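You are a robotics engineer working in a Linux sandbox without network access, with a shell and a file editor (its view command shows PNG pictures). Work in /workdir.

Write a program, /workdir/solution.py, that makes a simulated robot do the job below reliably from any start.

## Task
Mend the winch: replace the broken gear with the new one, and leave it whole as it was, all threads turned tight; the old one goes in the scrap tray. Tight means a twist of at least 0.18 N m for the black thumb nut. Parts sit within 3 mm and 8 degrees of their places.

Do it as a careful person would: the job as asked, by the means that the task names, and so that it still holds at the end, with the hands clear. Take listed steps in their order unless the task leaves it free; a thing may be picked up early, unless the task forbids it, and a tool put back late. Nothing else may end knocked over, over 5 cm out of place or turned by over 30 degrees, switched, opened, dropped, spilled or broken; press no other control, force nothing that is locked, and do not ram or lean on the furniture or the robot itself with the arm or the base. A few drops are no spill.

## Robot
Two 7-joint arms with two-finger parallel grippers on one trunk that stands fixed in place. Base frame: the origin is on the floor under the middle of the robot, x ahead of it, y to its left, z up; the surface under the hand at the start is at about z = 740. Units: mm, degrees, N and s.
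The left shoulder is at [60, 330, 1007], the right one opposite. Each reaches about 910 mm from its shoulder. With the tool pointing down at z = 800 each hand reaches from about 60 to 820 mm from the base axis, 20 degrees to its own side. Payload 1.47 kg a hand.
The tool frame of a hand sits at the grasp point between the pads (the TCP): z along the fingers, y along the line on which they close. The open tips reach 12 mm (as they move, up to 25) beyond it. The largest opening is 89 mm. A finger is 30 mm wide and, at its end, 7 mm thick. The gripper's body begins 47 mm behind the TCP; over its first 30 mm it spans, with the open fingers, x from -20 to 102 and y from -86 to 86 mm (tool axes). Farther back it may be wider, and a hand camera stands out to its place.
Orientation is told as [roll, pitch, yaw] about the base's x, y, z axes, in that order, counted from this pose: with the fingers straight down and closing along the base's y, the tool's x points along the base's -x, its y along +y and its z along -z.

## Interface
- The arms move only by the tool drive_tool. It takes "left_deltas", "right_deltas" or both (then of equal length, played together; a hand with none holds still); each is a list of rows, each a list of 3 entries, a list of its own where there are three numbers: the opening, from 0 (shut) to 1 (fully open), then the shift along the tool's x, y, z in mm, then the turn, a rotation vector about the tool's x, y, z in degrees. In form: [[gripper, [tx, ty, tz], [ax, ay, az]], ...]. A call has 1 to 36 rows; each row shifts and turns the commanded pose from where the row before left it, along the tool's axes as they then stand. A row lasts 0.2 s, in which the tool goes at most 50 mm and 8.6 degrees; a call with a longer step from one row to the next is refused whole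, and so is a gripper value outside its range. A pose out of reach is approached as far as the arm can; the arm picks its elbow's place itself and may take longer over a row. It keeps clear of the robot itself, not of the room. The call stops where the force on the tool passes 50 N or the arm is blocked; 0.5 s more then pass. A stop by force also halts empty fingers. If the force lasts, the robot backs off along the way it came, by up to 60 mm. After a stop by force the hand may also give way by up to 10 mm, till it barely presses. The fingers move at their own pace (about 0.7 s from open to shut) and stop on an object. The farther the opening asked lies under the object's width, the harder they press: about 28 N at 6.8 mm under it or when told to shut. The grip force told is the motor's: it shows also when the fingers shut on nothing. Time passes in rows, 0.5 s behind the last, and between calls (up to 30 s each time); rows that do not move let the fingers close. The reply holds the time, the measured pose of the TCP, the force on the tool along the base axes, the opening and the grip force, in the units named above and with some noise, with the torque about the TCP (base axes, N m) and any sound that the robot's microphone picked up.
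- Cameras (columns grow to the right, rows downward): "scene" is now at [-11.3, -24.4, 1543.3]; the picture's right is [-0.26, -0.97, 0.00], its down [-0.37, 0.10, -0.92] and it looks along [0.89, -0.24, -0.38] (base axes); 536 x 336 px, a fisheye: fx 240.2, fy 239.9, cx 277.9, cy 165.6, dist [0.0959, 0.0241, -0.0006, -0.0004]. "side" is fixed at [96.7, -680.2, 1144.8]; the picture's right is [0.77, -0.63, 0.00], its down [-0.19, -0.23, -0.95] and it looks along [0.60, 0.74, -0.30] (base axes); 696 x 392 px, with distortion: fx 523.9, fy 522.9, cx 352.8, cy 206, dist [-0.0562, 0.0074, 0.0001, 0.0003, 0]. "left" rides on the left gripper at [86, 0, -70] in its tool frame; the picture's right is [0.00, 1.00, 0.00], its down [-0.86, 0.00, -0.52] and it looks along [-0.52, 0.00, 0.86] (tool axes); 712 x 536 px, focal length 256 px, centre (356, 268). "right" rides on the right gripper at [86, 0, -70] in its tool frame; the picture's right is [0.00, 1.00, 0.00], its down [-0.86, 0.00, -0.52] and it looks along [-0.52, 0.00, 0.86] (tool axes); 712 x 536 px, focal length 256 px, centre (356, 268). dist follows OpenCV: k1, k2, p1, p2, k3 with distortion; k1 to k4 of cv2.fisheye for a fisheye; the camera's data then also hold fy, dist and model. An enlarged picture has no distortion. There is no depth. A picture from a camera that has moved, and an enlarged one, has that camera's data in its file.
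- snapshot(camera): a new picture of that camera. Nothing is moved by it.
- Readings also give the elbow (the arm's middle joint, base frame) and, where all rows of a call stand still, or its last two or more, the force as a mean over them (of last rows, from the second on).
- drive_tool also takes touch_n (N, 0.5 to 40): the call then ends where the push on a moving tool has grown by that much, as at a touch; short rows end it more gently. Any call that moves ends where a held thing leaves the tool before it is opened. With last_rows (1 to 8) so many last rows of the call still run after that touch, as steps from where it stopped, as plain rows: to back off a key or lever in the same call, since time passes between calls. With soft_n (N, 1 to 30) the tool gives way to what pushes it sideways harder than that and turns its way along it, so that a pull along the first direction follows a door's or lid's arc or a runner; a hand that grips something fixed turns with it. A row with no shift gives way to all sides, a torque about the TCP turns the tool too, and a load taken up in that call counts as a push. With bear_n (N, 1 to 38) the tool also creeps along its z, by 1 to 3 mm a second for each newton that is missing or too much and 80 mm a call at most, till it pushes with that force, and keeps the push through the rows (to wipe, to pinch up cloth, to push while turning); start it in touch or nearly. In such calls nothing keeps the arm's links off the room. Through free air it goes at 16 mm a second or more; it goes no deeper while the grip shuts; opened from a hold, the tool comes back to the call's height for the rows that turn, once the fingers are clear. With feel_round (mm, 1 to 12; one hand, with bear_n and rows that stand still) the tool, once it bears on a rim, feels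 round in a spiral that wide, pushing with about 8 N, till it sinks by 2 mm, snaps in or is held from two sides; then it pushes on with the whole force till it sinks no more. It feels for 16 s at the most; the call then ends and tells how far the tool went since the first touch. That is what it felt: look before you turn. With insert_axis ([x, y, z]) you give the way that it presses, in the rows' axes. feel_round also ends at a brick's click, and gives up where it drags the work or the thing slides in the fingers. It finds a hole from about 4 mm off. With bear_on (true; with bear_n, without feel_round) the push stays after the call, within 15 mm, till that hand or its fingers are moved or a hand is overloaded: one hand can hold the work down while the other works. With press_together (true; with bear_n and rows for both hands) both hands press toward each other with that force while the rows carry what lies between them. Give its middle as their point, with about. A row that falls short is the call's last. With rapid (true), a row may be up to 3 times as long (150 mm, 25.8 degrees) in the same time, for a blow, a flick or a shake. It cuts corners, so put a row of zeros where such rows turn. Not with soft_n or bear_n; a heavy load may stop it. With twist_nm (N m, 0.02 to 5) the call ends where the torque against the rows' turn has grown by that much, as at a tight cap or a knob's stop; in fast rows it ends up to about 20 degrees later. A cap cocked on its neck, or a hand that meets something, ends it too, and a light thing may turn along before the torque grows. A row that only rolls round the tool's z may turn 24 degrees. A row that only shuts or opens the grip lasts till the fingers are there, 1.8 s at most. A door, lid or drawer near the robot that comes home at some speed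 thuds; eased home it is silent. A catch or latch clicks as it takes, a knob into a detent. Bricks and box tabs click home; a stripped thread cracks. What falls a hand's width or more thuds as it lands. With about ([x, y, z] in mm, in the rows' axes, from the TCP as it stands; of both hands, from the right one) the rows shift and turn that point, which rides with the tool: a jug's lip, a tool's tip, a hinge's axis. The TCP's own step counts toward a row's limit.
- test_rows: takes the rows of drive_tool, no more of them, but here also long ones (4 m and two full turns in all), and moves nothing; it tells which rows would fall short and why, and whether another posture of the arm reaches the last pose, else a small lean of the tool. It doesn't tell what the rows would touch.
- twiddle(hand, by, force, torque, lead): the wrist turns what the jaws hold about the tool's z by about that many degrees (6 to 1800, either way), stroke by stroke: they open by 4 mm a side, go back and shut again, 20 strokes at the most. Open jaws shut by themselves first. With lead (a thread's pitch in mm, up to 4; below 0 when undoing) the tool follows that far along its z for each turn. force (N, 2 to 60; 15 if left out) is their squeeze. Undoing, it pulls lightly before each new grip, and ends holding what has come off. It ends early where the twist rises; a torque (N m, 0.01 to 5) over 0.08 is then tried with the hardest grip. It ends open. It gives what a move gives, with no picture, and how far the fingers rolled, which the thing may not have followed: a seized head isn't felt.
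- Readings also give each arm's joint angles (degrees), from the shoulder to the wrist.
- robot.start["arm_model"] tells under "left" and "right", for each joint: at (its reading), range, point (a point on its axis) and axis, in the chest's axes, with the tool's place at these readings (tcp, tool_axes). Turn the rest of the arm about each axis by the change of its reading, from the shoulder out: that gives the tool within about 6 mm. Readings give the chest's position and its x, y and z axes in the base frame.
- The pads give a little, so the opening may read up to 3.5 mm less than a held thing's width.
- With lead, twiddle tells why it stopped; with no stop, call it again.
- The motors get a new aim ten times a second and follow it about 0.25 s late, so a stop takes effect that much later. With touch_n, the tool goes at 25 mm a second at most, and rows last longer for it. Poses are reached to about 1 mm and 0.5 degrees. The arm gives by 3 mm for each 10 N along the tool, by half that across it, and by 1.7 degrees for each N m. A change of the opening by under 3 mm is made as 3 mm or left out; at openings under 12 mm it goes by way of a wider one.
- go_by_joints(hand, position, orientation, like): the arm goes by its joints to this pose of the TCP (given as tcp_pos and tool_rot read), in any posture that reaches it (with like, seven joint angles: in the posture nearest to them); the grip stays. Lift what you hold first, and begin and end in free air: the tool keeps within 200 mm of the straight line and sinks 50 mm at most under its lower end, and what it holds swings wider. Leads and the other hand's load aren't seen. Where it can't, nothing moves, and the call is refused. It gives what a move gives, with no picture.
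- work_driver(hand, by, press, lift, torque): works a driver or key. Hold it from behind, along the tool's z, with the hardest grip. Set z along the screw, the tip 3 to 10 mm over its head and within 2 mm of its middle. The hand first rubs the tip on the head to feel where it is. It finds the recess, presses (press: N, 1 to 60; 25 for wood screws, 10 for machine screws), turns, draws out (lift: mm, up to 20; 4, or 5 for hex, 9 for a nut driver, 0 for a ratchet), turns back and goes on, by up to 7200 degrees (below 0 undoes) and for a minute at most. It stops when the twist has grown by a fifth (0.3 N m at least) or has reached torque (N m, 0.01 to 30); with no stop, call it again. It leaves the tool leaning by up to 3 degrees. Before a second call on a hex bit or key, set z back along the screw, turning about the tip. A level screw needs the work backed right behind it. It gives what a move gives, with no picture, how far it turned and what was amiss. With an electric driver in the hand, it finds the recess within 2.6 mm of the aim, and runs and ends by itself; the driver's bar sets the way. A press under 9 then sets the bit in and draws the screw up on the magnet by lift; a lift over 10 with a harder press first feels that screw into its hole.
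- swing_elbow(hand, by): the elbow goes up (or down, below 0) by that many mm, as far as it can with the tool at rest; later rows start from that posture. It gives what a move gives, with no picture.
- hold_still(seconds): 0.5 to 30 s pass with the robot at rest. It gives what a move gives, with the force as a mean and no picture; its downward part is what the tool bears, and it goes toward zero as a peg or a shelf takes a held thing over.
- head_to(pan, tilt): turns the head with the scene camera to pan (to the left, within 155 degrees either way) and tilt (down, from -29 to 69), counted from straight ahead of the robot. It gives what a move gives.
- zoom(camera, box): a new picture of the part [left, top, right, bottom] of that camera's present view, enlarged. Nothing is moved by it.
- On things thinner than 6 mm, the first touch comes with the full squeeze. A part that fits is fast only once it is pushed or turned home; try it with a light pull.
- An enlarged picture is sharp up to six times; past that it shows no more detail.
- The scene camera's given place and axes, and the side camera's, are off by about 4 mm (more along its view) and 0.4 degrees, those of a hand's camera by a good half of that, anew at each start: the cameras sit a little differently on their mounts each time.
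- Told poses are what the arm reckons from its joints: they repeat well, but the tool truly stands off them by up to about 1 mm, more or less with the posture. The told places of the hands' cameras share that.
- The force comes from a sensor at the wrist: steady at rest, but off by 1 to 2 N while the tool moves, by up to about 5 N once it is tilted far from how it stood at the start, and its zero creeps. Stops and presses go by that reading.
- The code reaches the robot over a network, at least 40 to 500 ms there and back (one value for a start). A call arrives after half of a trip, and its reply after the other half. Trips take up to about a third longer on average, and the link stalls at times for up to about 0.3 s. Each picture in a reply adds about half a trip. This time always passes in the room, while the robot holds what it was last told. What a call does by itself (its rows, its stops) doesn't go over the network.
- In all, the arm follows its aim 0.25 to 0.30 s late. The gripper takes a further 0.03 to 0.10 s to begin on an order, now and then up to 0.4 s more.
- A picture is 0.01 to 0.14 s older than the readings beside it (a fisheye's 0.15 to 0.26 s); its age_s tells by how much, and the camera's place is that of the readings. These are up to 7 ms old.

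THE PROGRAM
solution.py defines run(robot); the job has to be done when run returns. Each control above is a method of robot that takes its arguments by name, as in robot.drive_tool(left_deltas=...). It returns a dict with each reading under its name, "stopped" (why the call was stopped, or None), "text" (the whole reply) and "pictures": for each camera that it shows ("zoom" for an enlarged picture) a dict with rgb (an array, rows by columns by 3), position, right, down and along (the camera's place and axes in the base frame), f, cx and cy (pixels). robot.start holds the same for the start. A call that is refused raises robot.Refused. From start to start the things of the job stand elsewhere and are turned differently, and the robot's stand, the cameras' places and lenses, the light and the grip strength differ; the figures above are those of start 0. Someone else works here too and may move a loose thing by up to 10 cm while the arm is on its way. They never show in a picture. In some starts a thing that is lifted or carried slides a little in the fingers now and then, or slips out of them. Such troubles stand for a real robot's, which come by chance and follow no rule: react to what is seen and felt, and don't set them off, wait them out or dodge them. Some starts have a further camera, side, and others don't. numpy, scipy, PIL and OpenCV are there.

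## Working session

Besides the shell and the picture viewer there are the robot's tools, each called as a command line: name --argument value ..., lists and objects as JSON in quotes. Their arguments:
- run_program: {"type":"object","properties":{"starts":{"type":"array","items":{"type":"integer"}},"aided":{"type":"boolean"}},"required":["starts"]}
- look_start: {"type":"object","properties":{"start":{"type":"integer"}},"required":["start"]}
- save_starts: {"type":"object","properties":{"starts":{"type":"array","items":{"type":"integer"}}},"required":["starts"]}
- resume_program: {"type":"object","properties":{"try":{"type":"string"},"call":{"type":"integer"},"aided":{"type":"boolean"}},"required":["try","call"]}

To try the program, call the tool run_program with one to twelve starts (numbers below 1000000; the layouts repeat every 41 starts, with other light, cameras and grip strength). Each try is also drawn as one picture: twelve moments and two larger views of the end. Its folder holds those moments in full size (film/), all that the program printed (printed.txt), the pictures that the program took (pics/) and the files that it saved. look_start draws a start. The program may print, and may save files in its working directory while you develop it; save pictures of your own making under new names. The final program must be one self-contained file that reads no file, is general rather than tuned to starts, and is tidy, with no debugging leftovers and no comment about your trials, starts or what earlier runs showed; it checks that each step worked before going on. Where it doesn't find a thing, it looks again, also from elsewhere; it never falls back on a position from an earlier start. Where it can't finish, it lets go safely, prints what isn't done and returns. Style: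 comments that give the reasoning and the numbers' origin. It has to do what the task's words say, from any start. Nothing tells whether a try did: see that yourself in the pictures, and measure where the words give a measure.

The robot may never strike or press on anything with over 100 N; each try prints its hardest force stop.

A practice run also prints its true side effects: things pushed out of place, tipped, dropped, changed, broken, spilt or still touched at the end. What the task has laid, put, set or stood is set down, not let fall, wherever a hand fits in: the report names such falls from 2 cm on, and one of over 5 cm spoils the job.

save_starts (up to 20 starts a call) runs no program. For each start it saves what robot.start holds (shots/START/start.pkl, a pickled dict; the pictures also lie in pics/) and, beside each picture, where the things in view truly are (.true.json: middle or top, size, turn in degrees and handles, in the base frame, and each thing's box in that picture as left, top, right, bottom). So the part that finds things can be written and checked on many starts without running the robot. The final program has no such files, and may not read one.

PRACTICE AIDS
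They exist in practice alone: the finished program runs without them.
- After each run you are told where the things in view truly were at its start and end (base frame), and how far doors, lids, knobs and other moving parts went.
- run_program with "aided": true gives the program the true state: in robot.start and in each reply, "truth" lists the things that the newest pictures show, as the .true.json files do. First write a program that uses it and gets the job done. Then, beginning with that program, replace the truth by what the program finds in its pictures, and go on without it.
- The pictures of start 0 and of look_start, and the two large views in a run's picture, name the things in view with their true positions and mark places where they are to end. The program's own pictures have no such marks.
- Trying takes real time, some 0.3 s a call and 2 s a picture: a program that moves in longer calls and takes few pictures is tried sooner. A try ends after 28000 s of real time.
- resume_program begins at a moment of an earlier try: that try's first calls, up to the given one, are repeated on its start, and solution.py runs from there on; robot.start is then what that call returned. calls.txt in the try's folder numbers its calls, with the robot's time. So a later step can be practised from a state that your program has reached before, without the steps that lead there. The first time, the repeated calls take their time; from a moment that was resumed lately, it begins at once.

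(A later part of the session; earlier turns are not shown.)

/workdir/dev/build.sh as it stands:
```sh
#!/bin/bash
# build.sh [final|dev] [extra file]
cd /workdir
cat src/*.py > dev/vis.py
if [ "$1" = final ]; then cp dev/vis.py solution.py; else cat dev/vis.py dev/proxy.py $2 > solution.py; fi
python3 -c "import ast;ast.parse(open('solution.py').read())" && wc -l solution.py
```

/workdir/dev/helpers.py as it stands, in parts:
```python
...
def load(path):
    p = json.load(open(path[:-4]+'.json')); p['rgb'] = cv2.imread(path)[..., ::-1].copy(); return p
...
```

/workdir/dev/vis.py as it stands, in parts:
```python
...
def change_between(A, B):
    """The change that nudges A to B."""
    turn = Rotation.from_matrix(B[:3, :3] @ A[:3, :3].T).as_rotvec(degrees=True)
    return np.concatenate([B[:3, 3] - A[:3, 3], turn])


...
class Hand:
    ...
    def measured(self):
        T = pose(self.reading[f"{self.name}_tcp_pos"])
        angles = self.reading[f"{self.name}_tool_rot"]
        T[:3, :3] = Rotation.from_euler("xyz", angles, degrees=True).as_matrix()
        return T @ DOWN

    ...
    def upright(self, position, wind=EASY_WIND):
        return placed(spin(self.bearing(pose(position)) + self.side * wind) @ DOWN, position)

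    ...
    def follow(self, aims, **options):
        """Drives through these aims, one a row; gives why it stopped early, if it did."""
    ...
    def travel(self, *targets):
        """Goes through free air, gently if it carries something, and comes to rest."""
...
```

```bash
cd /workdir && cat src/e_bench.py
```

```text
# ------------------------------------------------------------------------------------------
# What stands where on the table, and how a hand gets at it
# ------------------------------------------------------------------------------------------

GOOD_SHARE = 0.55  # of an outline that has to match; wrong fits stay well under half
HIGH_CARRY, LOW_CARRY = STUD_TOP + 14, 42.0  # a carried foot clears the stud, or the tray's rim
INFEASIBLE = 100.0


class Bench:
    def __init__(self):
        self.winch = None
        self.mesh = 0.0  # the turn at which a gear's teeth fall between its neighbours'
        self.where = {}  # the last known poses of the parts, the tray and the leaflet

    def seat(self, part):
        return raised(self.winch, part.seat)

    def on_stud(self, T):
        return norm((T - self.winch)[:2, 3]) < 2.5 and tilt(T) < 4

    def is_near(self, T):
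        """Whether T is in the winch's part of the table; the next table has red and green things."""
        return norm((T - self.winch)[:2, 3]) < 520

    def obstacles(self, but=None):
        fixed = [(BOARD, self.winch), (FITTINGS, self.winch),
                 (DRUM, self.winch @ DRUM_PLACE), (PINION, self.winch @ PINION_PLACE)]
        return fixed + [(TRAY_WALLS if shape is TRAY else shape, T)
                        for shape, T in self.where.items() if shape is not but]

    def gaps(self, points, but=None):
        return np.array([shape.distance(apply(inv(T), points)) for shape, T in self.obstacles(but)])

    # Seeing

    def see_winch(self, views):
        """The arm's errors change with its posture, so the board is placed anew from each."""
        share, T = fit(BOARD, self.winch, views[:1], (1, 1, 0.5, 0, 0, 0.3), (4, 2, 1))
        if share > GOOD_SHARE:
            self.winch = T

    def see_leaflet(self, views):
        """The leaflet stands behind the winch. It is in the way, and it shows the parts too."""
        guesses = [pose(self.winch[:3, 3] + (x, y, 0), (0, 0, yaw)) @ LEAFLET_LEAN
                   for x, y, yaw in grid((110, 190), (-130, 0, 130), (-10, 10))]
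        share, T = best_fit(LEAFLET, guesses, views, (80, 120, 0, 0, 0, 15), (80, 60, 40, 20, 10, 5))
        if share > 0.4:
            self.where[LEAFLET] = T

    def mask(self, views):
        if LEAFLET in self.where:
            for view in views:
                view.ignore(LEAFLET, self.where[LEAFLET])
        return views

    def see_on_table(self, shape, views):
        """Seeks the shape on the free table, anywhere in the views; tells whether it is there."""
        guesses = guesses_from(views, shape, TABLE)
        guesses += [self.where[shape]] if shape in self.where else []
        fits = [best_fit(shape, [T], views, (20, 20, 0, 0, 0, 20), (25, 12, 8, 5)) for T in guesses]
        for share, T in sorted(fits, key=first, reverse=True):
            free = BOARD.distance(apply(inv(self.winch) @ T, shape.points) * (1, 1, 0)) > 0
            if share > GOOD_SHARE and free and self.is_near(T):
                self.where[shape] = T
                return True
        return False

    def see_again(self, part, views):
        """Places a part exactly, near its last known pose. What bears it fixes its height."""
        T, spread = self.where[part], (5, 5, 0, 0, 0, 10)
        if self.on_stud(T):
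            T = placed(T, (*self.winch[:2, 3], T[2, 3]))
            spread = (0, 0, 3, 0, 0, 0) if part is NUT else (0.5, 0.5, 3, 0.5, 0.5, 5)
        share, T = best_fit(part, [T], views, spread)
        if share < GOOD_SHARE:
            raise Mishap(f"the {part.name} isn't where it was")
        self.where[part] = T

    def see_anywhere(self, part, views):
        """Seeks a part that may have fallen, in two views; tells whether it is there."""
        fits = []
        for level in (0, TRAY_FLOOR, BOARD_TOP, GEAR_SEAT, PLATE_SEAT, STUD_TOP):
            guesses = [T for T in guesses_from(views, part, TABLE + level) if self.is_near(T)]
            if level in (0, TRAY_FLOOR, BOARD_TOP):  # lying flat is likelier, so it gets a bonus
                share, T = best_fit(part, guesses, views, (10, 10, 0, 0, 0, 10), (12, 8, 4, 2, 1))
                fits.append((share + 0.05, T))
            if level != TRAY_FLOOR:
                fits.append(best_fit(part, guesses, views, (10,) * 6, (16, 12, 8, 4, 2, 1)))
        share, T = best_fit(part, [self.seat(part), raised(self.winch, STUD_TOP - 3)], views,
                            (0, 0, 5, 0, 0, 5))
        share, T = max(fits + [(share + 0.05, T)], key=first)
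        if share > GOOD_SHARE:
            self.where[part] = hole_end(views, T) if part is PLATE else T
        return share > GOOD_SHARE

    def see_mesh(self, views):
        """A neighbour that turns by a tooth lets the gear turn back by one; both have a vote."""
        vote = 0j
        for wheel, place, gap_side in ((DRUM, DRUM_PLACE, 90), (PINION, PINION_PLACE, -90)):
            share, T = best_fit(wheel, [self.winch @ place], views, (0.3, 0.3, 0.3, 0, 0, 8), (3, 2, 1))
            teeth = (turn_between(self.winch, T)[2] - gap_side) * wheel.teeth / 360
            vote += share * np.exp(-2j * np.pi * teeth)
        self.mesh = np.angle(vote, deg=True) / NEW_GEAR.teeth

    # Planning

    def free_spot(self, part):
        """A pose on the table in front of the winch, near it but with 70 mm of room all round."""
        def cost(T):
            room = self.gaps(apply(T, part.points[::5]), but=part).min()
            return norm((T - self.winch)[:2, 3]) + 5 * max(0, 70 - room)

        sideways = range(-160, 161, 40) if part is PLATE else (-190, -150, 150, 190)
        spots = grid((-180, -230, -280), sideways, (0,))  # the middle is left to the plate
        return min((placed(self.winch, (*self.winch[:2, 3], TABLE) + spot) for spot in spots), key=cost)

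    def goals(self, part, place):
        if place == "table":
            return part.turned(self.free_spot(part))
        if place == "tray":
            return part.turned(raised(self.where[TRAY], TRAY_FLOOR))
        if part is NUT:
            return part.turned(raised(self.winch, THREAD_START))
        turns = self.mesh + 360 / part.teeth * np.arange(part.teeth) if part.teeth else [0]
        return [self.seat(part) @ spin(turn) for turn in turns]

    def is_at(self, part, place):
        T = self.where[part]
        if place == "table":
            room = BOARD.distance(apply(inv(self.winch) @ T, part.points))
            return room > 20 and abs(T[2, 3] - TABLE) < 2 and tilt(T) < 3
        if place == "tray":
            return (np.abs(apply(inv(self.where[TRAY]) @ T, part.middle)) < (40, 50, 30)).all()
        off = change_between(self.goals(part, place)[0], T)
        return self.on_stud(T) and off[2] < 2 and (part.round or abs(off[5]) < 2)

    def lifted(self, part, T):
        """The part's pose T, raised to the height at which it is carried there."""
        middle = apply(inv(self.winch) @ T, [part.middle]) * (1, 1, 0)
        carry = HIGH_CARRY if BOARD.distance(middle) < part.size[1] / 2 + 30 else LOW_CARRY
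        foot = min(T[2, 3], apply(T, part.points)[:, 2].min())
        return raised(T, max(0, TABLE + carry - foot))

    def way(self, A, B):
        """Long moves go along a lane in front of the board, clear of leaflet and gears."""
        if self.winch is None or norm((A - B)[:2, 3]) < 60:
            return [B]
        lane = self.winch[0, 3] - 115, np.inf, np.inf
        return [placed(T, np.minimum(T[:3, 3], lane)) for T in (A, B)] + [B]

    def cost(self, hand, part, T, hold):
        """How awkward it is to hold the part at T: stretched, wound up, leaning or cramped."""
        tool = T @ hold
        wind, reach = hand.wind(tool), hand.reach(tool)
        if reach > FULL_REACH or not LEAST_WIND < wind < MOST_WIND:
            return np.inf
        reach = max(reach, hand.reach(self.lifted(part, T) @ hold))
        points = apply(tool, hand_points(part.opening))
        gaps = np.append(self.gaps(points, but=part), points[:, 2].min() - TABLE)
        return (reach / 200 + max(0, reach - 625) / 4 + 30 * max(0, reach - FULL_REACH)
                + max((EASY_WIND - wind) / 10, (wind - EASY_WIND) / 60) + tilt(tool @ DOWN) / 6
                + np.maximum(0, 12 - gaps).sum() / 3 + 50 * max(0, 0.5 - gaps.min()))

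    def easiest(self, hand, part, poses, hold):
        return min(((self.cost(hand, part, T, hold), T) for T in poses), key=first)

    def plan(self, hands, part, place):
        """The easiest (hand, the tool's pose at the part) for taking it to the place, or None."""
        starts, goals = part.turned(self.where[part]), self.goals(part, place)
        leans = (0, 6, -6, 12, -12, 18, 24, -24) if part.round else (0, 8, -8)
        if part is NUT and (place == "winch" or self.on_stud(starts[0])):
            leans = (0,)  # it is turned by rolling the tool
        plans = []
        for hand in hands:
            for hold in part.holds(leans):
                cost, start = self.easiest(hand, part, starts, hold)
                if cost < INFEASIBLE:
                    cost += self.easiest(hand, part, goals, hold)[0]
                    cost += abs(hold[1, 3] - part.middle[1]) / 10  # it hangs best by its middle
                    plans.append((cost, hand, start @ hold))
        cost, *plan = min(plans, key=first, default=(np.inf,))
        return plan if cost < INFEASIBLE else None

    def lookout(self, hand, point, wind):
        """A pose from which the hand's camera sees this point of the table, clear of everything."""
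        T = hand.within_reach(hand.upright((point[0], point[1], TABLE + 160), wind))
        while self.gaps(apply(T, hand_points(OPEN))).min() < 35:
            T = pose((-20, 0, 0)) @ T
        return T
```

```bash
cd /workdir && cat src/f_job.py; cat dev/proxy.py dev/arm.py
```

```text
# ------------------------------------------------------------------------------------------
# The job
# ------------------------------------------------------------------------------------------

ATTEMPTS = 8  # at one step
HOVER = 80.0  # an open hand looks at a part from this far over its grip
STROKE = 280.0, EASY_WIND  # the winds between which the nut is turned; the left hand's clockwise
STROKE_LEAD = THREAD_PITCH * (STROKE[0] - STROKE[1]) / 360


class DeadEnd(Exception):
    """Trying again won't help."""


class Job:
    def __init__(self, robot):
        self.robot, self.bench = robot, Bench()
        self.hands = [Hand(robot, "left"), Hand(robot, "right")]
        self.hand = self.hands[0]  # the one at work
        self.parked = set()

    # Getting about

    def park(self, hand):
        if hand not in self.parked:
            hand.travel(*self.bench.way(hand.tool, hand.upright((340, 330 * hand.side, 1030))))
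            self.parked.add(hand)

    def go(self, hand, target):
        """Takes a hand that is clear of the work to the target, with the other out of the way."""
        for other in self.hands:
            if other is not hand:
                self.park(other)
        self.hand = hand
        self.parked.discard(hand)
        hand.travel(*self.bench.way(hand.tool, target))

    def withdraw(self, hand):
        """Straight up till the open fingers are off the part, then on to where the camera sees it."""
        hand.feel(raised(hand.tool, 25), force=20)
        hand.travel(hand.within_reach(raised(hand.tool, HOVER - 25)))

    def look(self, enlarged=True):
        views = self.bench.mask(self.hand.look(enlarged))
        if norm((self.hand.tool - self.bench.winch)[:2, 3]) < 100:
            self.bench.see_winch(views)
        return views

    # Finding things

    def overviews(self):
        """Pictures of the whole table: those of the start, then others from high up."""
        for hand in self.hands:
            yield hand.view(self.robot.start["pictures"][hand.name])
        for hand in self.hands:
            for x, y in ((520, 60), (480, 330), (360, 120)):
                self.go(hand, hand.upright((x, y * hand.side, 1070)))
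                yield hand.look(enlarged=False)[0]

    def calibrate(self, hand):
        """Finds how the camera truly sits on the hand, from the winch seen at three winds.

        An error of the mount turns with the wrist while the winch stays, which tells them apart.
        """
        bench, views = self.bench, []
        for wind in (EASY_WIND, 95, 150):
            self.go(hand, bench.lookout(hand, apply(bench.winch, BOARD.middle) - (30, 0, 0), wind))
            views += hand.look(enlarged=False)
        pairs = [(view, shape) for view in views for shape in (BOARD, PLATE)]

        def place(x):
            mount, winch = nudged(TOLD_MOUNT, x[:6]), nudged(bench.winch, x[6:])
            return [inv(view.tool @ mount) @ raised(winch, PLATE_SEAT * (shape is PLATE))
                    for view, shape in pairs]

        # The mount's spread is the one that the robot's description gives.
        x, share = adjust(pairs, place, (3, 3, 3, 0.3, 0.3, 0.3, 10, 10, 0, 0, 0, 3), (15, 8, 4, 2, 1, 1))
        if share > GOOD_SHARE:
            hand.mount, winch = nudged(TOLD_MOUNT, x[:6]), nudged(bench.winch, x[6:])
            bench.winch = raised(hole_end(views, raised(winch, PLATE_SEAT)), -PLATE_SEAT)
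        return share > GOOD_SHARE

    def survey(self):
        bench = self.bench
        for view in self.overviews():
            guesses = [raised(T, -PLATE_SEAT) for T in guesses_from([view], PLATE, TABLE + PLATE_SEAT)]
            share, winch = best_fit(BOARD, guesses, [view], (30, 30, 0, 0, 0, 10), (30, 15, 8, 4, 2))
            if share > 0.45:  # less than later on, since the camera isn't calibrated yet
                bench.winch = winch
                if all(self.calibrate(hand) for hand in self.hands):
                    break
        else:
            raise DeadEnd("the winch wasn't found")
        views = [hand.view(self.robot.start["pictures"][hand.name]) for hand in self.hands]
        bench.see_leaflet(views)
        bench.mask(views)
        bench.where.update({part: bench.seat(part) for part in (OLD_GEAR, PLATE, NUT)})
        for shape in (TRAY, NEW_GEAR):
            if not bench.see_on_table(shape, views):
                self.search(shape, bench.winch[:3, 3])

    def search(self, shape, point):
        """Looks for the tray or a part, first round the point, then all over the table."""
        bench = self.bench
        others = bench.winch[:3, 3] + grid((-220, -40, 120), (-340, -170, 0, 170, 340), (0,))
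        for point in [point, *sorted(others, key=lambda other: norm((other - point)[:2]))]:
            hand = min(self.hands, key=lambda hand: norm(point - hand.shoulder) - 60 * (hand is self.hand))
            views = []
            for wind in (EASY_WIND, 110):
                self.go(hand, bench.lookout(hand, point, wind))
                views += self.look(enlarged=False)
            if (bench.see_on_table if shape is TRAY else bench.see_anywhere)(shape, views):
                return
        raise DeadEnd(f"the {'scrap tray' if shape is TRAY else shape.name} wasn't found")

    def see_tray(self, views):
        if not self.bench.see_on_table(TRAY, views[:1]):
            raise Mishap("the scrap tray isn't where it was")

    # Taking a part

    def approach(self, hand, part, grasp):
        """Brings the open fingers round the part, and makes sure that it is still there."""
        bench = self.bench
        hold = inv(bench.where[part]) @ grasp

        def aim_anew():
            bench.see_again(part, self.look())
            T = bench.where[part]
            # A round part is gripped at the planned wind, however its teeth are found to stand.
            return (T @ spin(turn_between(T @ hold, grasp) @ hold[2, :3]) if part.round else T) @ hold

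        hand.grip(part.opening)
        self.go(hand, hand.within_reach(raised(grasp, HOVER)))
        grasp = aim_anew()
        hand.travel(raised(grasp, 25))
        if hand.feel(grasp):
            raise Mishap(f"the fingers met something on their way to the {part.name}")
        grasp = aim_anew()
        if norm((grasp - hand.tool)[:3, 3]) > 3 or hand.feel(grasp):
            raise Mishap(f"the {part.name} isn't between the fingers")

    def close(self, hand, part):
        hand.grip(0)
        if not -4 < hand.width - part.width < 2:  # the pads give by up to 3.5 mm
            raise Mishap(f"the fingers closed to {hand.width:.0f} mm, not on the {part.name}")

    def carry(self, hand, place):
        """Lifts the held part and takes it over the place."""
        bench, part, start = self.bench, hand.held, hand.tool
        if hand.feel(bench.lifted(part, start @ inv(hand.hold)) @ hand.hold, force=12):
            hand.feel(start)
            hand.held = None
            raise Mishap(f"the {part.name} doesn't come away")
        goal = bench.easiest(hand, part, bench.goals(part, place), hand.hold)[1]
        self.go(hand, bench.lifted(part, goal) @ hand.hold)

    # Putting it somewhere

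    def line_up(self, hand, place):
        """Looks at the part in the fingers, where it may have slid, and at the place.

        Gives the part's pose at the place that takes the least turn.
        """
        bench, part, views = self.bench, hand.held, self.look()
        # Between black fingers so little of the nut's outline shows that only its height is told.
        spread = (0.3, 0.3, 3, 0, 0, 0) if part is NUT else (3,) * 6
        share, T = best_fit(part, [hand.tool @ inv(hand.hold)], views, spread)
        if share > 0.4:
            hand.hold = inv(T) @ hand.tool
        elif place != "table":
            raise Mishap(f"the {part.name} can't be made out in the fingers")
        if place == "tray":
            self.see_tray(views)
        elif place == "winch" and part.teeth:
            bench.see_mesh(views)
        goal = min(bench.goals(part, place), key=lambda T: norm(turn_between(hand.tool, T @ hand.hold)))
        if place != "table" and bench.cost(hand, part, goal, hand.hold) > INFEASIBLE:
            raise Mishap(f"the {part.name} sits askew in the fingers")
        return goal

    def lower(self, hand, goal):
        """Lowers the held part till it touches; gives how far it then is over the goal."""
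        height = (goal @ hand.hold)[2, 3]
        hand.feel(raised(hand.tool, height - 4 - hand.tool[2, 3]), force=4, step=2.5)
        return hand.measured()[2, 3] - height

    def release(self, hand, goal):
        part, hand.held = hand.held, None
        self.bench.where[part] = goal
        hand.grip(part.opening)
        self.withdraw(hand)

    def set_down(self, hand, place):
        self.carry(hand, place)
        goal = self.line_up(hand, place)
        self.go(hand, self.bench.lifted(hand.held, goal) @ hand.hold)
        touched = hand.feel(raised(goal, 10) @ hand.hold, force=4)
        if (touched or self.lower(hand, goal) > 6) and place == "tray":
            raise Mishap(f"the {hand.held.name} touched before it was in the tray")
        self.release(hand, goal)

    def put_on(self, hand):
        """Slips the held part over the stud, down to its seat; the nut, into its thread."""
        part = hand.held
        for _ in range(3):
            self.carry(hand, "winch")
            # Both corrections are made on the way down, so that no joint has to reverse.
            for height in (STUD_TOP + 6, STUD_TOP + 2):
                goal = self.line_up(hand, "winch")
                hand.feel(raised(goal, TABLE + height - goal[2, 3]) @ hand.hold, force=4)
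            if self.sink(hand, goal) and (part is not NUT or self.start_thread(hand)):
                self.release(hand, goal)
                return
        raise Mishap(f"the {part.name} doesn't go onto the stud")

    def sink(self, hand, goal):
        """Lowers the held part to the goal, and works it past whatever stops it early."""
        part, seated = hand.held, 2.0
        # Teeth stop a gear 8 mm over its seat, the pins stop the plate 9 mm over it. Whatever
        # stops a part higher up is the top of the stud or the ledge on its shaft.
        on_shaft = seated if part is NUT else 12.0
        gap = self.lower(hand, goal)
        for _ in range(2):
            if gap > on_shaft:
                hand.feel_for_hole()
                gap = self.lower(hand, goal)
        play = 2.5 if part.teeth else 0.4  # the turn that teeth or pins allow for
        for steps in (1, -2, 3, -4, 5, -6):
            if seated < gap <= on_shaft:
                hand.feel(raised(hand.tool, 1), force=12)
                hand.feel(self.bench.winch @ spin(steps * play) @ inv(self.bench.winch) @ hand.tool)
                gap = self.lower(hand, goal)
        return gap <= seated

    # The nut

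    def comes_away(self, hand):
        """Pulls lightly at what the fingers hold, and goes back if it is fast."""
        start = hand.tool
        if not hand.feel(raised(start, 5), force=3, step=1):
            return True
        hand.travel(start)
        return False

    def unscrew(self, hand):
        end, begin = STROKE[::hand.side]
        to_go = TABLE + THREAD_START - self.bench.where[NUT][2, 3]
        while to_go > -3:
            hand.grip(NUT.opening)
            hand.roll(begin)
            self.close(hand, NUT)
            hand.roll(end, THREAD_PITCH)
            to_go -= STROKE_LEAD
            if to_go < 1.5 and self.comes_away(hand):
                return
        raise Mishap("the thumb nut hasn't come off")

    def start_thread(self, hand):
        """Turns the nut back, then in under a light push; tells whether its thread has taken."""
        begin, end = STROKE[::hand.side]
        hand.roll(begin)
        hand.travel(raised(hand.tool, -1))
        hand.roll(end, THREAD_PITCH)
        return not self.comes_away(hand)

    def screw_tight(self):
        bench = self.bench
        if not bench.on_stud(bench.where[NUT]):
            self.bring(NUT, "winch")
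        hand, grasp = self.plan(NUT, "winch")
        self.approach(hand, NUT, grasp)
        begin, end = STROKE[::hand.side]
        to_go = bench.where[NUT][2, 3] - TABLE - NUT_SEAT
        stopped = False
        while to_go > -1.5 and not stopped:
            hand.roll(begin)
            self.close(hand, NUT)
            stopped = hand.roll(end, THREAD_PITCH, twist_nm=0.12)
            hand.grip(NUT.opening)
            to_go -= STROKE_LEAD
        hand.roll(np.mean(STROKE))
        # 0.18 N m is asked for. The pads slip at about 0.45, and sooner if the grip is weak.
        tight = hand.tighten(0.3) or hand.tighten(0.24)
        hand.grip(NUT.opening)
        self.withdraw(hand)
        bench.where[NUT] = bench.seat(NUT)
        views = self.look()
        for part in (NUT, PLATE):
            bench.see_again(part, views)
            if abs(bench.where[part][2, 3] - bench.seat(part)[2, 3]) > 2:
                raise Mishap(f"the {part.name} isn't down on its seat")
        if not tight:
            raise Mishap("the thumb nut isn't tight yet")

    # The steps

    def plan(self, part, place):
        plan = self.bench.plan(self.hands, part, place)
        if plan is None:
            raise DeadEnd(f"no hand can get at the {part.name}")
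        return plan

    def move(self, part, place):
        """Takes the part to the place, and looks at it there."""
        bench = self.bench
        # A part that lies awkwardly goes to the free table first, where any grip will do.
        plan = bench.plan(self.hands, part, place)
        if plan is None:
            plan, place = self.plan(part, "table"), "table"
        hand, grasp = plan
        self.approach(hand, part, grasp)
        hand.hold = inv(bench.where[part]) @ hand.tool
        if part is NUT and bench.on_stud(bench.where[NUT]):
            self.unscrew(hand)
        else:
            self.close(hand, part)
        hand.held = part
        if place == "winch":
            self.put_on(hand)
        else:
            self.set_down(hand, place)
        views = self.look()
        if place == "tray":
            self.see_tray(views)
        bench.see_again(part, views)

    def let_go(self):
        """Lays down what the working hand still holds, and takes it clear of the work."""
        hand = self.hand
        if hand.held:
            self.set_down(hand, "table")
        else:
            hand.grip(max(hand.opening, hand.width + 10, 30) if hand.opening < 30 else hand.opening)
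            self.withdraw(hand)

    def persist(self, part, attempt):
        """Makes attempts till one says that it is done. After a mishap the part is sought anew."""
        lost = False
        for _ in range(ATTEMPTS):
            try:
                if lost:
                    self.let_go()
                    self.search(part, self.hand.tool[:3, 3])
                    if part is OLD_GEAR:
                        self.search(TRAY, self.bench.where[TRAY][:3, 3])
                    lost = False
                if attempt():
                    return
            except Mishap as mishap:
                print(f"Trying again: {mishap}.")
                lost = True
        raise DeadEnd(f"{ATTEMPTS} attempts with the {part.name} have failed")

    def bring(self, part, place):
        def attempt():
            if not self.bench.is_at(part, place):
                self.move(part, place)
            return self.bench.is_at(part, place)

        self.persist(part, attempt)

    def steps(self):
        return [("find the winch, the new gear and the scrap tray", self.survey),
                ("take the thumb nut off", lambda: self.bring(NUT, "table")),
                ("take the bridge plate off", lambda: self.bring(PLATE, "table")),
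                ("put the broken gear in the scrap tray", lambda: self.bring(OLD_GEAR, "tray")),
                ("fit the new gear", lambda: self.bring(NEW_GEAR, "winch")),
                ("put the bridge plate back", lambda: self.bring(PLATE, "winch")),
                ("put the thumb nut back", lambda: self.bring(NUT, "winch")),
                ("turn the thumb nut tight", lambda: self.persist(NUT, lambda: self.screw_tight() or True)),
                ("take the hands clear", lambda: self.park(self.hand))]


def run(robot):
    job = Job(robot)
    to_do = job.steps()
    try:
        while to_do:
            to_do[0][1]()
            print(f"Done: {to_do.pop(0)[0]}.")
    except (DeadEnd, Mishap, robot.Refused) as trouble:
        print(f"Giving up: {trouble}. Not done: {'; '.join(name for name, _ in to_do)}.")
        try:
            job.let_go()
            job.park(job.hand)
        except (Mishap, robot.Refused) as trouble:
            print(f"The hand isn't clear of the work: {trouble}.")


# ======================= DEV ONLY =======================
import time as _time, pickle as _pickle, traceback as _tb, sys as _sys
np.set_printoptions(precision=2, suppress=True, linewidth=220)
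_log = None; _truth = {}; _t = [0.0]; _ncall = [0]
def LOG(*a):
    print('%6.1f' % _t[0], *a, file=_log); _log.flush()
def _p(T):
    return 'None' if T is None else '%s yaw %.1f tilt %.1f' % (T[:3, 3], heading(T[:3, 0]), tilt(T))
class _Proxy:
    def __init__(s, r): s._r = r; s.start = r.start; s.Refused = r.Refused
    def __getattr__(s, name):
        def call(**k):
            o = getattr(s._r, name)(**k); _ncall[0] += 1
            _t[0] = o.get('time_s', _t[0])
            for t in o.get('truth', []): _truth[t['name']] = t
            o.pop('truth', None)
            if name in ('snapshot', 'zoom'):
                LOG('   #%d' % _ncall[0], name, k.get('camera')); return o
            h = k.get('hand') or ('left' if 'left_deltas' in k else 'right')
            opts = {a: (np.round(b, 2).tolist() if isinstance(b, list) else b) for a, b in k.items() if 'deltas' not in a and a != 'hand'}
            extra = [l[:110].replace("the force on the tool changed by as much as was asked", 'TOUCH') for l in o['text'].split('\n') if not l.startswith(('left', 'right', 'chest', 'head', 'time_s', 'stops so'))]
            LOG('   #%d' % _ncall[0], h[0], name[:5], len(k.get(h + '_deltas', [])), opts or '', o[h + '_tcp_pos'], o[h + '_tool_rot'], 'F', o[h + '_ft_force'], 'Tz', o[h + '_ft_torque'][2], 'w', o[h + '_grip_width'], 'q7', o[h + '_joint angles'][6], 'el', np.round(o[h + '_elbow']).astype(int).tolist(), extra or '')
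            return o
        return call
_NAMES = {NUT: 'black thumb nut', PLATE: 'red bridge plate', OLD_GEAR: 'broken gear', NEW_GEAR: 'new gear', TRAY: 'scrap tray', DRUM: 'winch drum', PINION: 'motor pinion', BOARD: 'board', LEAFLET: 'leaflet'}
def _tr(shape):
    t = _truth.get(_NAMES.get(shape)); return '' if t is None else 'TRUE %s yaw %s tilt %s z %s' % (t.get('centre'), t['yaw'], t.get('tilt'), t.get('foot_top_z'))
_best_fit, _fit, _depth = best_fit, fit, [0]
def best_fit(shape, guesses, views, spread, reaches=(8, 4, 2, 1)):
    _depth[0] += 1; r = _best_fit(shape, guesses, views, spread, reaches); _depth[0] -= 1
    if _sys._getframe(1).f_code.co_name != 'see_on_table' or r[0] > 0.45:
        LOG('  FIT', _sys._getframe(1).f_code.co_name, _NAMES[shape], 'n', len(guesses), 'share %.2f' % r[0], _p(r[1]), '' if len(guesses) != 1 else 'moved %s' % change_between(guesses[0], r[1]), _tr(shape))
    return r
def fit(shape, guess, views, spread, reaches=(8, 4, 2, 1)):
    r = _fit(shape, guess, views, spread, reaches)
    if not _depth[0]: LOG('  FIT', _NAMES[shape], 'share %.2f' % r[0], _p(r[1]))
    return r
def _trace(cls, name):
    f = getattr(cls, name)
    def g(self, *a, **k):
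        show = lambda x: getattr(x, 'name', None) or (_p(x) if isinstance(x, np.ndarray) and x.shape == (4, 4) else _NAMES.get(x) if isinstance(x, Shape) else x if isinstance(x, (str, float, int, bool, np.floating, np.bool_, np.ndarray)) else [show(y) for y in x] if isinstance(x, (list, tuple)) and len(x) < 4 else '.')
        LOG('>', name, *map(show, a)); t0 = _time.process_time()
        try: r = f(self, *a, **k)
        except Exception as e:
            if not getattr(e, '_seen', 0): LOG('!!!', name, repr(e)); e._seen = 1
            raise
        if r is not None: LOG('<', name, show(r), 'cpu %.1f' % (_time.process_time() - t0))
        if name == 'calibrate': LOG('   mount', change_between(TOLD_MOUNT, a[0].mount), 'winch', _p(self.bench.winch))
        if name == 'see_mesh': LOG('   mesh %.2f' % self.mesh)
        return r
    setattr(cls, name, g)
for _n in 'calibrate search approach carry line_up lower release set_down put_on sink comes_away unscrew start_thread screw_tight move let_go park'.split():
    if hasattr(Job, _n): _trace(Job, _n)
for _n in 'plan see_anywhere see_mesh see_on_table'.split(): _trace(Bench, _n)
_run = run
def run(robot):
    global _log
    _log = open('log.txt', 'w')
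    for t in robot.start.get('truth', []): _truth[t['name']] = t
    try: _run(_Proxy(robot))
    except Exception:
        _tb.print_exc(file=_log); _tb.print_exc(file=_sys.stdout)
    LOG('END'); print('robot time', _t[0]); _log.close()
from helpers import *
st,_=start(0)
class Arm:
    def __init__(s,name,st=st):
        m=st['arm_model'][name]; s.at=np.array(m['at']); s.p=np.array(m['point'])+[0,0,1007]; s.a=np.array(m['axis']); s.q=s.at.copy()
        s.T0=np.eye(4); s.T0[:3,3]=np.array(m['tcp'])+[0,0,1007]; s.T0[:3,:3]=Rotation.from_matrix(np.array(m['tool_axes']).T).as_matrix(); s.rng=np.array(m['range'])
    def fk(s,q):
        M=np.eye(4); P=[];A=[]
        for p,a,d in zip(s.p,s.a,q-s.at):
            P.append(apply(M,p)); A.append(M[:3,:3]@a); M=M@pose(p)@pose(turn=a/norm(a)*d)@pose(-p)
        return M@s.T0,np.array(P),np.array(A)
    def step(s,T,w=np.ones(7)):
        for i in range(3):
            M,P,A=s.fk(s.q); e=change_between(M,T); e[3:]=np.radians(e[3:])
            J=np.vstack([np.cross(A,M[:3,3]-P).T,A.T])/w
            s.q=s.q+np.degrees(np.linalg.pinv(J)@e/w)
    @property
    def elbow(s): return s.fk(s.q)[1][3]
if __name__=='__main__':
    class R: start=st
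    h=Hand(R,'left'); a=Arm('left'); cur=a.fk(a.q)[0]
    Y=lambda p,y: placed(spin(y)@DOWN,p)
    for Ts,obs in (([Y((531,-18,900),8),Y((617,-18,900),8)],(249,194,1192,-143)),([Y((617,-18,900),63)],(243,182,1189,-91)),([Y((617,-18,900),118)],(236,166,1182,-39)),([Y((531,-18,900),118),Y((340,330,1030),40)],(-43,512,1219,-110)),
        ([Y((531,-11,903),90),Y((647,-11,903),90)],(259,167,1157,-69)),([Y((645,-13,851),90),Y((531,-13,851),90),Y((464,65,851),90)],(130,236,1281,-65)),([Y((338,330,1028),40)],(-36,523,1212,-108)),([Y((531,310,853),41),Y((664,310,853),41)],(268,438,1190,-114)),([Y((662,306,816),41),Y((531,306,816),41),Y((531,0,860),91),Y((548,0,860),91)],(290,324,1196,-31))):
        for T in Ts:
            for x in h.line(cur,T,10): a.step(x)
            cur=T
        print(a.elbow,a.q,obs)
```

```bash
cd /workdir && ls runs/011_start0 && grep -n "feel_round\|left the\|!!!" runs/011_start0/log.txt | cut -c1-420
```

```text
calls.txt
film
film.png
log.txt
pics
printed.txt
solution.py
266: 259.4    #143 l drive 31  [548.5, 1.0, 860.0] [0.1, -0.2, 91.0] F [-0.1, 0.3, 0.2] Tz 0.01 w 0.0 q7 -30.7 el [290, 324, 1196] ['stopped in row 24 (left hand): the held thing left the tool; the commanded pose is now the measured one']
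267: 259.4 !!! carry Mishap('the new gear has left the fingers')
404: 351.4    #203 l drive 1 {'bear_n': 6, 'feel_round': 4, 'insert_axis': [-0.0, 0.0, 1.0]} [644.7, -12.9, 821.3] [-1.1, 0.4, 89.9] F [0.0, -0.3, 0.7] Tz 0.0 w 27.9 q7 -32.0 el [354, 303, 1045] ['the left tool went since the first touch: [1.1, -3.0, -15.7]', 'stopped in row 1 (left hand): it sank and bears again, or is held from two sides; the commanded pose is now th']
408: 372.8    #205 l drive 1 {'bear_n': 6, 'feel_round': 4, 'insert_axis': [-0.01, 0.02, 1.0]} [645.7, -12.9, 821.2] [-0.9, 0.5, 90.5] F [-3.0, -0.5, 5.3] Tz 0.03 w 28.4 q7 -31.8 el [354, 302, 1047] ['the left tool went since the first touch: [0.8, -0.3, -0.4]']
428: 383.8 !!! park Mishap('the left arm was stopped: stopped in row 16 (left hand): the arm was blocked (upper arm on something outside); the commanded pose is now the measured one')
439: 393.4 !!! search Mishap('the left arm was stopped: stopped in row 7 (left hand): the arm was blocked (upper arm on something outside); the commanded pose is now the measured one')
465: 403.3 !!! move DeadEnd('no hand can get at the thumb nut')
472: 416.0 !!! park Mishap('the left arm was stopped: stopped in row 5 (left hand): the arm was blocked (upper arm on something outside); the commanded pose is now the measured one')
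```

```bash
cd /workdir && sed -n 375,430p runs/011_start0/log.txt | cut -c1-330
```

```text
 328.3    #189 l drive 9 {'touch_n': 8.0} [465.7, 66.8, 765.2] [0.1, -0.1, 89.6] F [0.1, -0.1, 0.5] Tz 0.0 w 41.6 q7 -9.5 el [323, 467, 1030] 
 328.3    #190 snapshot left
 328.3    #191 zoom left
 328.3   FIT see_again red bridge plate n 1 share 1.00 [465.42  79.41 740.  ] yaw -0.1 tilt 0.0 moved [ 0.12 -0.13  0.    0.    0.    0.01] TRUE [466.0, 67.0, 743.0] yaw -90.0 tilt 0 z [740.0, 746.0]
 330.1    #192 l drive 3 {'touch_n': 8.0} [465.8, 66.9, 765.2] [0.1, -0.1, 90.1] F [0.1, 0.1, 0.3] Tz -0.01 w 41.6 q7 -9.0 el [323, 467, 1030] 
 331.1    #193 l drive 1  [465.7, 66.9, 765.2] [0.1, -0.1, 90.1] F [0.0, -0.1, 0.2] Tz -0.01 w 27.9 q7 -9.0 el [323, 467, 1030] 
 331.1 > put_on left
 331.1 > carry left winch
 336.5    #194 l drive 24 {'touch_n': 12} [465.4, 66.6, 851.1] [0.1, -0.1, 90.1] F [-0.1, 0.3, -0.1] Tz -0.01 w 27.9 q7 -9.7 el [319, 464, 1064] 
 336.5 > park right
 339.8    #195 l drive 15  [635.3, -14.0, 850.9] [0.1, -0.1, 90.1] F [-0.2, 0.4, -0.1] Tz 0.0 w 27.9 q7 -31.7 el [351, 300, 1061] 
 339.8 > line_up left winch
 339.8    #196 snapshot left
 339.8    #197 zoom left
 339.8   FIT board share 0.89 [644.73  -0.56 740.14] yaw -0.2 tilt 0.0
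 339.8   FIT line_up red bridge plate n 1 share 1.00 [635.13  -1.27 825.67] yaw -0.1 tilt 0.3 moved [-0.14 -0.29  0.11  0.05  0.23 -0.22] TRUE [636.0, -13.0, 829.0] yaw -90.0 tilt 0 z [826.0, 832.0]
 339.8 < line_up [644.73  -0.56 796.14] yaw -0.2 tilt 0.0 cpu 0.1
 342.2    #198 l drive 6 {'touch_n': 4} [641.5, -10.7, 846.7] [-0.4, 0.1, 90.2] F [-0.3, 0.3, 0.0] Tz -0.02 w 27.9 q7 -32.2 el [352, 301, 1055] 
 342.2 > line_up left winch
 342.2    #199 snapshot left
 342.2    #200 zoom left
 342.2   FIT board share 0.90 [644.31  -0.58 740.24] yaw -0.2 tilt 0.0
 342.2   FIT line_up red bridge plate n 1 share 1.00 [641.08   1.66 821.3 ] yaw -0.1 tilt 0.1 moved [-0.05  0.    0.01 -0.    0.06  0.02] TRUE [642.0, -10.0, 825.0] yaw -90.0 tilt 0 z [821.0, 828.0]
 342.2 < line_up [644.31  -0.58 796.24] yaw -0.2 tilt 0.0 cpu 0.1
 343.7    #201 l drive 5 {'touch_n': 4} [643.8, -9.6, 844.2] [-0.4, 0.2, 90.7] F [0.1, -0.3, -0.5] Tz 0.0 w 27.9 q7 -32.0 el [352, 300, 1054] 
 343.7 > sink left [644.31  -0.58 796.24] yaw -0.2 tilt 0.0
 343.7 > lower left [644.31  -0.58 796.24] yaw -0.2 tilt 0.0
 345.6    #202 l drive 11 {'touch_n': 4} [643.6, -9.9, 837.2] [-0.4, 0.2, 90.6] F [-0.2, -0.1, 0.8] Tz 0.01 w 27.9 q7 -31.9 el [353, 301, 1051] ['stopped in row 6 (left hand): TOUCH; the commanded pose now li']
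 345.6 < lower 15.392008375763112 cpu 0.0
 351.4    #203 l drive 1 {'bear_n': 6, 'feel_round': 4, 'insert_axis': [-0.0, 0.0, 1.0]} [644.7, -12.9, 821.3] [-1.1, 0.4, 89.9] F [0.0, -0.3, 0.7] Tz 0.0 w 27.9 q7 -32.0 el [354, 303, 1045] ['the left tool went since the first touch: [1.1, -3.0, -15.7]', 'stopped in row 1 (left hand): it sank and bears again, or is held from tw
 351.4 > lower left [644.31  -0.58 796.24] yaw -0.2 tilt 0.0
 354.1    #204 l drive 10 {'touch_n': 4} [644.9, -12.4, 840.7] [-1.1, 0.4, 90.0] F [-0.3, 0.0, -0.3] Tz -0.01 w 27.9 q7 -32.3 el [353, 301, 1053] 
 354.1 < lower 18.892008375763112 cpu 0.0
 372.8    #205 l drive 1 {'bear_n': 6, 'feel_round': 4, 'insert_axis': [-0.01, 0.02, 1.0]} [645.7, -12.9, 821.2] [-0.9, 0.5, 90.5] F [-3.0, -0.5, 5.3] Tz 0.03 w 28.4 q7 -31.8 el [354, 302, 1047] ['the left tool went since the first touch: [0.8, -0.3, -0.4]']
 372.8 > lower left [644.31  -0.58 796.24] yaw -0.2 tilt 0.0
 373.8    #206 l drive 10 {'touch_n': 4} [645.8, -12.7, 821.1] [-0.7, 0.5, 90.5] F [-2.0, -1.8, 2.2] Tz 0.06 w 27.9 q7 -32.0 el [354, 301, 1047] 
 373.8 < lower -0.7079916242369109 cpu 0.0
 373.8 < sink True cpu 0.0
 373.8 > release left [644.31  -0.58 796.24] yaw -0.2 tilt 0.0
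 374.9    #207 l drive 1  [647.1, -10.9, 819.9] [-0.7, 0.5, 91.0] F [-0.2, 0.1, 0.0] Tz 0.0 w 42.5 q7 -31.7 el [354, 302, 1047] 
 376.5    #208 l drive 9 {'touch_n': 20} [647.7, -10.0, 834.3] [-0.7, 0.5, 91.0] F [-0.6, 0.1, 0.1] Tz -0.01 w 42.5 q7 -31.9 el [353, 301, 1048] 
 377.4    #209 l drive 4  [647.9, -8.5, 844.8] [-0.7, 0.5, 91.0] F [-0.2, 0.1, 0.0] Tz 0.01 w 42.5 q7 -32.4 el [352, 300, 1059] 
 377.4    #210 snapshot left
 377.4    #211 zoom left
 377.4   FIT board share 0.90 [644.64  -0.39 740.16] yaw -0.2 tilt 0.0
 377.4   FIT see_again red bridge plate n 1 share 1.00 [645.45  -0.07 796.04] yaw -0.2 tilt 0.1 moved [ 0.81  0.33 -0.2  -0.11  0.1  -0.05] TRUE [647.0, -12.0, 799.0] yaw -90.0 tilt 0 z [796.0, 802.0]
 377.4 > move thumb nut winch
 377.4 > plan ['left', 'right'] thumb nut winch
 377.4 < plan ['right', '[ 466.78 -148.92  767.56] yaw 158.1 tilt 180.0'] cpu 0.1
 377.4 > approach right thumb nut [ 466.78 -148.92  767.56] yaw 158.1 tilt 180.0
 379.3    #212 r drive 1  [339.3, -332.7, 1029.2] [0.2, -0.1, -39.9] F [0.4, 0.3, -0.5] Tz -0.01 w 38.1 q7 -121.5 el [-72, -447, 1247] 
 379.3 > park left
 383.8    #213 l drive 20  [383.1, 230.7, 983.9] [-0.7, -0.4, 52.3] F [0.0, 0.2, 0.0] Tz -0.01 w 42.5 q7 -54.3 el [208, 580, 1072] ['the left upper arm leant on something, up to 33 N', 'hardest press of base, trunk or arm so far: 32 N', 'stopped in row 16 (left hand): the arm was blocked (upper arm on something outside); the com
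 383.8 !!! park Mishap('the left arm was stopped: stopped in row 16 (left hand): the arm was blocked (upper arm on something outside); the commanded pose is now the measured one')
 383.8 > let_go
 384.7    #214 l drive 1  [383.0, 230.8, 983.9] [-0.8, -0.4, 52.3] F [0.0, 0.1, 0.1] Tz -0.02 w 42.5 q7 -54.3 el [208, 580, 1072] ['hardest press of base, trunk or arm so far: 32 N']
```

```bash
cd /workdir && cat > dev/x_elbow.py <<'EOF'
def _run(robot):
    h=Hand(robot,'left')
    def show(tag):
        r=h.reading; print(tag, r['time_s'], r['left_tcp_pos'], r['left_tool_rot'], 'el', r['left_elbow'], 'q', r['left_joint angles'], 'off', change_between(h.aim,h.measured())); 
    def swing(by):
        try:
            h.reading=robot.swing_elbow(hand='left',by=by); print(h.reading['text'].split('\n')[-3:]); show('swing %d'%by)
        except robot.Refused as e: print('refused',e)
    show('start')
    swing(100)
    h.travel(h.upright((531,-18,900)));show('a')
    swing(100)
    h.travel(h.upright((531,-18,900),150));show('b')
    h.travel(h.upright((340,330,1030)));show('park')
    swing(100)
    h.follow([h.aim]);show('still')
    h.travel(h.upright((531,310,880)));show('c')
    swing(30)
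    h.travel(h.upright((531,0,880),120));show('d')
    swing(-60)
    swing(200)
    h.follow([h.aim]);show('still')
    h.travel(h.upright((420,330,1030)));show('park2')
    swing(100)
    h.travel(h.upright((531,0,880),120));show('d')
    h.travel(h.upright((420,330,1030)));show('park2')
    h.travel(h.upright((531,0,880),120));show('d')
    h.travel(h.upright((696,0,853),120));show('far')
    swing(100)
    h.travel(h.upright((696,0,853),120));show('far')
    h.travel(h.upright((700,0,853),120));show('far700')
    h.travel(h.upright((706,0,853),120));show('far706')
    h.travel(h.upright((696,0,853),120));show('far')
    h.travel(h.upright((696,0,853),280));show('far280')
    h.travel(h.upright((696,0,853),40));show('far40')
EOF
dev/build.sh dev dev/x_elbow.py; python3 - <<'EOF'
import json,glob
for i in range(30):
    d=json.load(open(sorted(glob.glob(f'/workdir/shots/{i}/pics/*left.true.json'))[0]))
    th=d if isinstance(d,list) else d.get('things',d)
    o={t['name']:t for t in th}
    print(i, {k:(o[k].get('centre')) for k in o if k in('broken gear','new gear','scrap tray')})
EOF
```

```text
1251 solution.py
0 {'new gear': [663.0, 308.0, 751.0], 'broken gear': [648.0, 0.0, 784.0], 'scrap tray': [626.0, -290.0, 755.0]}
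1 {'new gear': [689.0, 180.0, 751.0], 'broken gear': [598.0, 0.0, 784.0], 'scrap tray': [576.0, -290.0, 755.0]}
2 {'new gear': [482.0, 117.0, 751.0], 'broken gear': [598.0, 100.0, 784.0], 'scrap tray': [576.0, -190.0, 755.0]}
3 {'new gear': [448.0, -25.0, 751.0], 'broken gear': [598.0, -50.0, 784.0], 'scrap tray': [576.0, -340.0, 755.0]}
4 {'new gear': [626.0, 308.0, 751.0], 'broken gear': [648.0, 0.0, 784.0], 'scrap tray': [626.0, -290.0, 755.0]}
5 {'new gear': [652.0, 246.0, 751.0], 'broken gear': [698.0, 50.0, 784.0], 'scrap tray': [676.0, -240.0, 755.0]}
6 {'new gear': [475.0, 156.0, 751.0], 'broken gear': [648.0, 0.0, 784.0], 'scrap tray': [626.0, -290.0, 755.0]}
7 {'new gear': [494.0, 227.0, 751.0], 'broken gear': [648.0, -50.0, 784.0], 'scrap tray': [626.0, -340.0, 755.0]}
8 {'new gear': [400.0, 338.0, 751.0], 'broken gear': [598.0, 50.0, 784.0], 'scrap tray': [576.0, -240.0, 755.0]}
9 {'new gear': [487.0, 22.0, 751.0], 'broken gear': [648.0, -100.0, 784.0]}
10 {'new gear': [701.0, 189.0, 751.0], 'broken gear': [648.0, 0.0, 784.0], 'scrap tray': [626.0, -290.0, 755.0]}
11 {'new gear': [483.0, 157.0, 751.0], 'broken gear': [698.0, 50.0, 784.0], 'scrap tray': [676.0, -240.0, 755.0]}
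12 {'new gear': [602.0, 259.0, 751.0], 'broken gear': [648.0, -50.0, 784.0], 'scrap tray': [626.0, -340.0, 755.0]}
13 {'new gear': [522.0, 200.0, 751.0], 'broken gear': [698.0, 100.0, 784.0]}
14 {'new gear': [453.0, 22.0, 751.0], 'broken gear': [648.0, -50.0, 784.0], 'scrap tray': [626.0, -340.0, 755.0]}
15 {'new gear': [584.0, 296.0, 751.0], 'broken gear': [598.0, 50.0, 784.0], 'scrap tray': [576.0, -240.0, 755.0]}
16 {'new gear': [681.0, 202.0, 751.0], 'broken gear': [648.0, -50.0, 784.0]}
17 {'new gear': [400.0, 54.0, 751.0], 'broken gear': [598.0, -50.0, 784.0], 'scrap tray': [576.0, -340.0, 755.0]}
18 {'new gear': [565.0, 262.0, 751.0], 'broken gear': [698.0, -50.0, 784.0], 'scrap tray': [676.0, -340.0, 755.0]}
19 {'new gear': [351.0, 264.0, 751.0], 'broken gear': [598.0, 0.0, 784.0], 'scrap tray': [576.0, -290.0, 755.0]}
20 {'new gear': [616.0, 182.0, 751.0], 'broken gear': [598.0, -50.0, 784.0], 'scrap tray': [576.0, -340.0, 755.0]}
21 {'new gear': [434.0, -13.0, 751.0], 'broken gear': [598.0, -50.0, 784.0], 'scrap tray': [576.0, -340.0, 755.0]}
22 {'new gear': [566.0, 85.0, 751.0], 'broken gear': [698.0, -50.0, 784.0], 'scrap tray': [676.0, -340.0, 755.0]}
23 {'new gear': [661.0, 192.0, 751.0], 'broken gear': [698.0, -50.0, 784.0]}
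24 {'new gear': [565.0, 256.0, 751.0], 'broken gear': [598.0, 0.0, 784.0], 'scrap tray': [576.0, -290.0, 755.0]}
25 {'new gear': [506.0, 135.0, 751.0], 'broken gear': [648.0, 0.0, 784.0], 'scrap tray': [626.0, -290.0, 755.0]}
26 {'new gear': [783.0, 188.0, 751.0], 'broken gear': [648.0, 0.0, 784.0], 'scrap tray': [626.0, -290.0, 755.0]}
27 {'new gear': [617.0, 275.0, 751.0], 'broken gear': [698.0, 50.0, 784.0], 'scrap tray': [676.0, -240.0, 755.0]}
28 {'new gear': [464.0, -8.0, 751.0], 'broken gear': [598.0, -50.0, 784.0], 'scrap tray': [576.0, -340.0, 755.0]}
29 {'new gear': [538.0, 189.0, 751.0], 'broken gear': [648.0, 0.0, 784.0], 'scrap tray': [626.0, -290.0, 755.0]}
```

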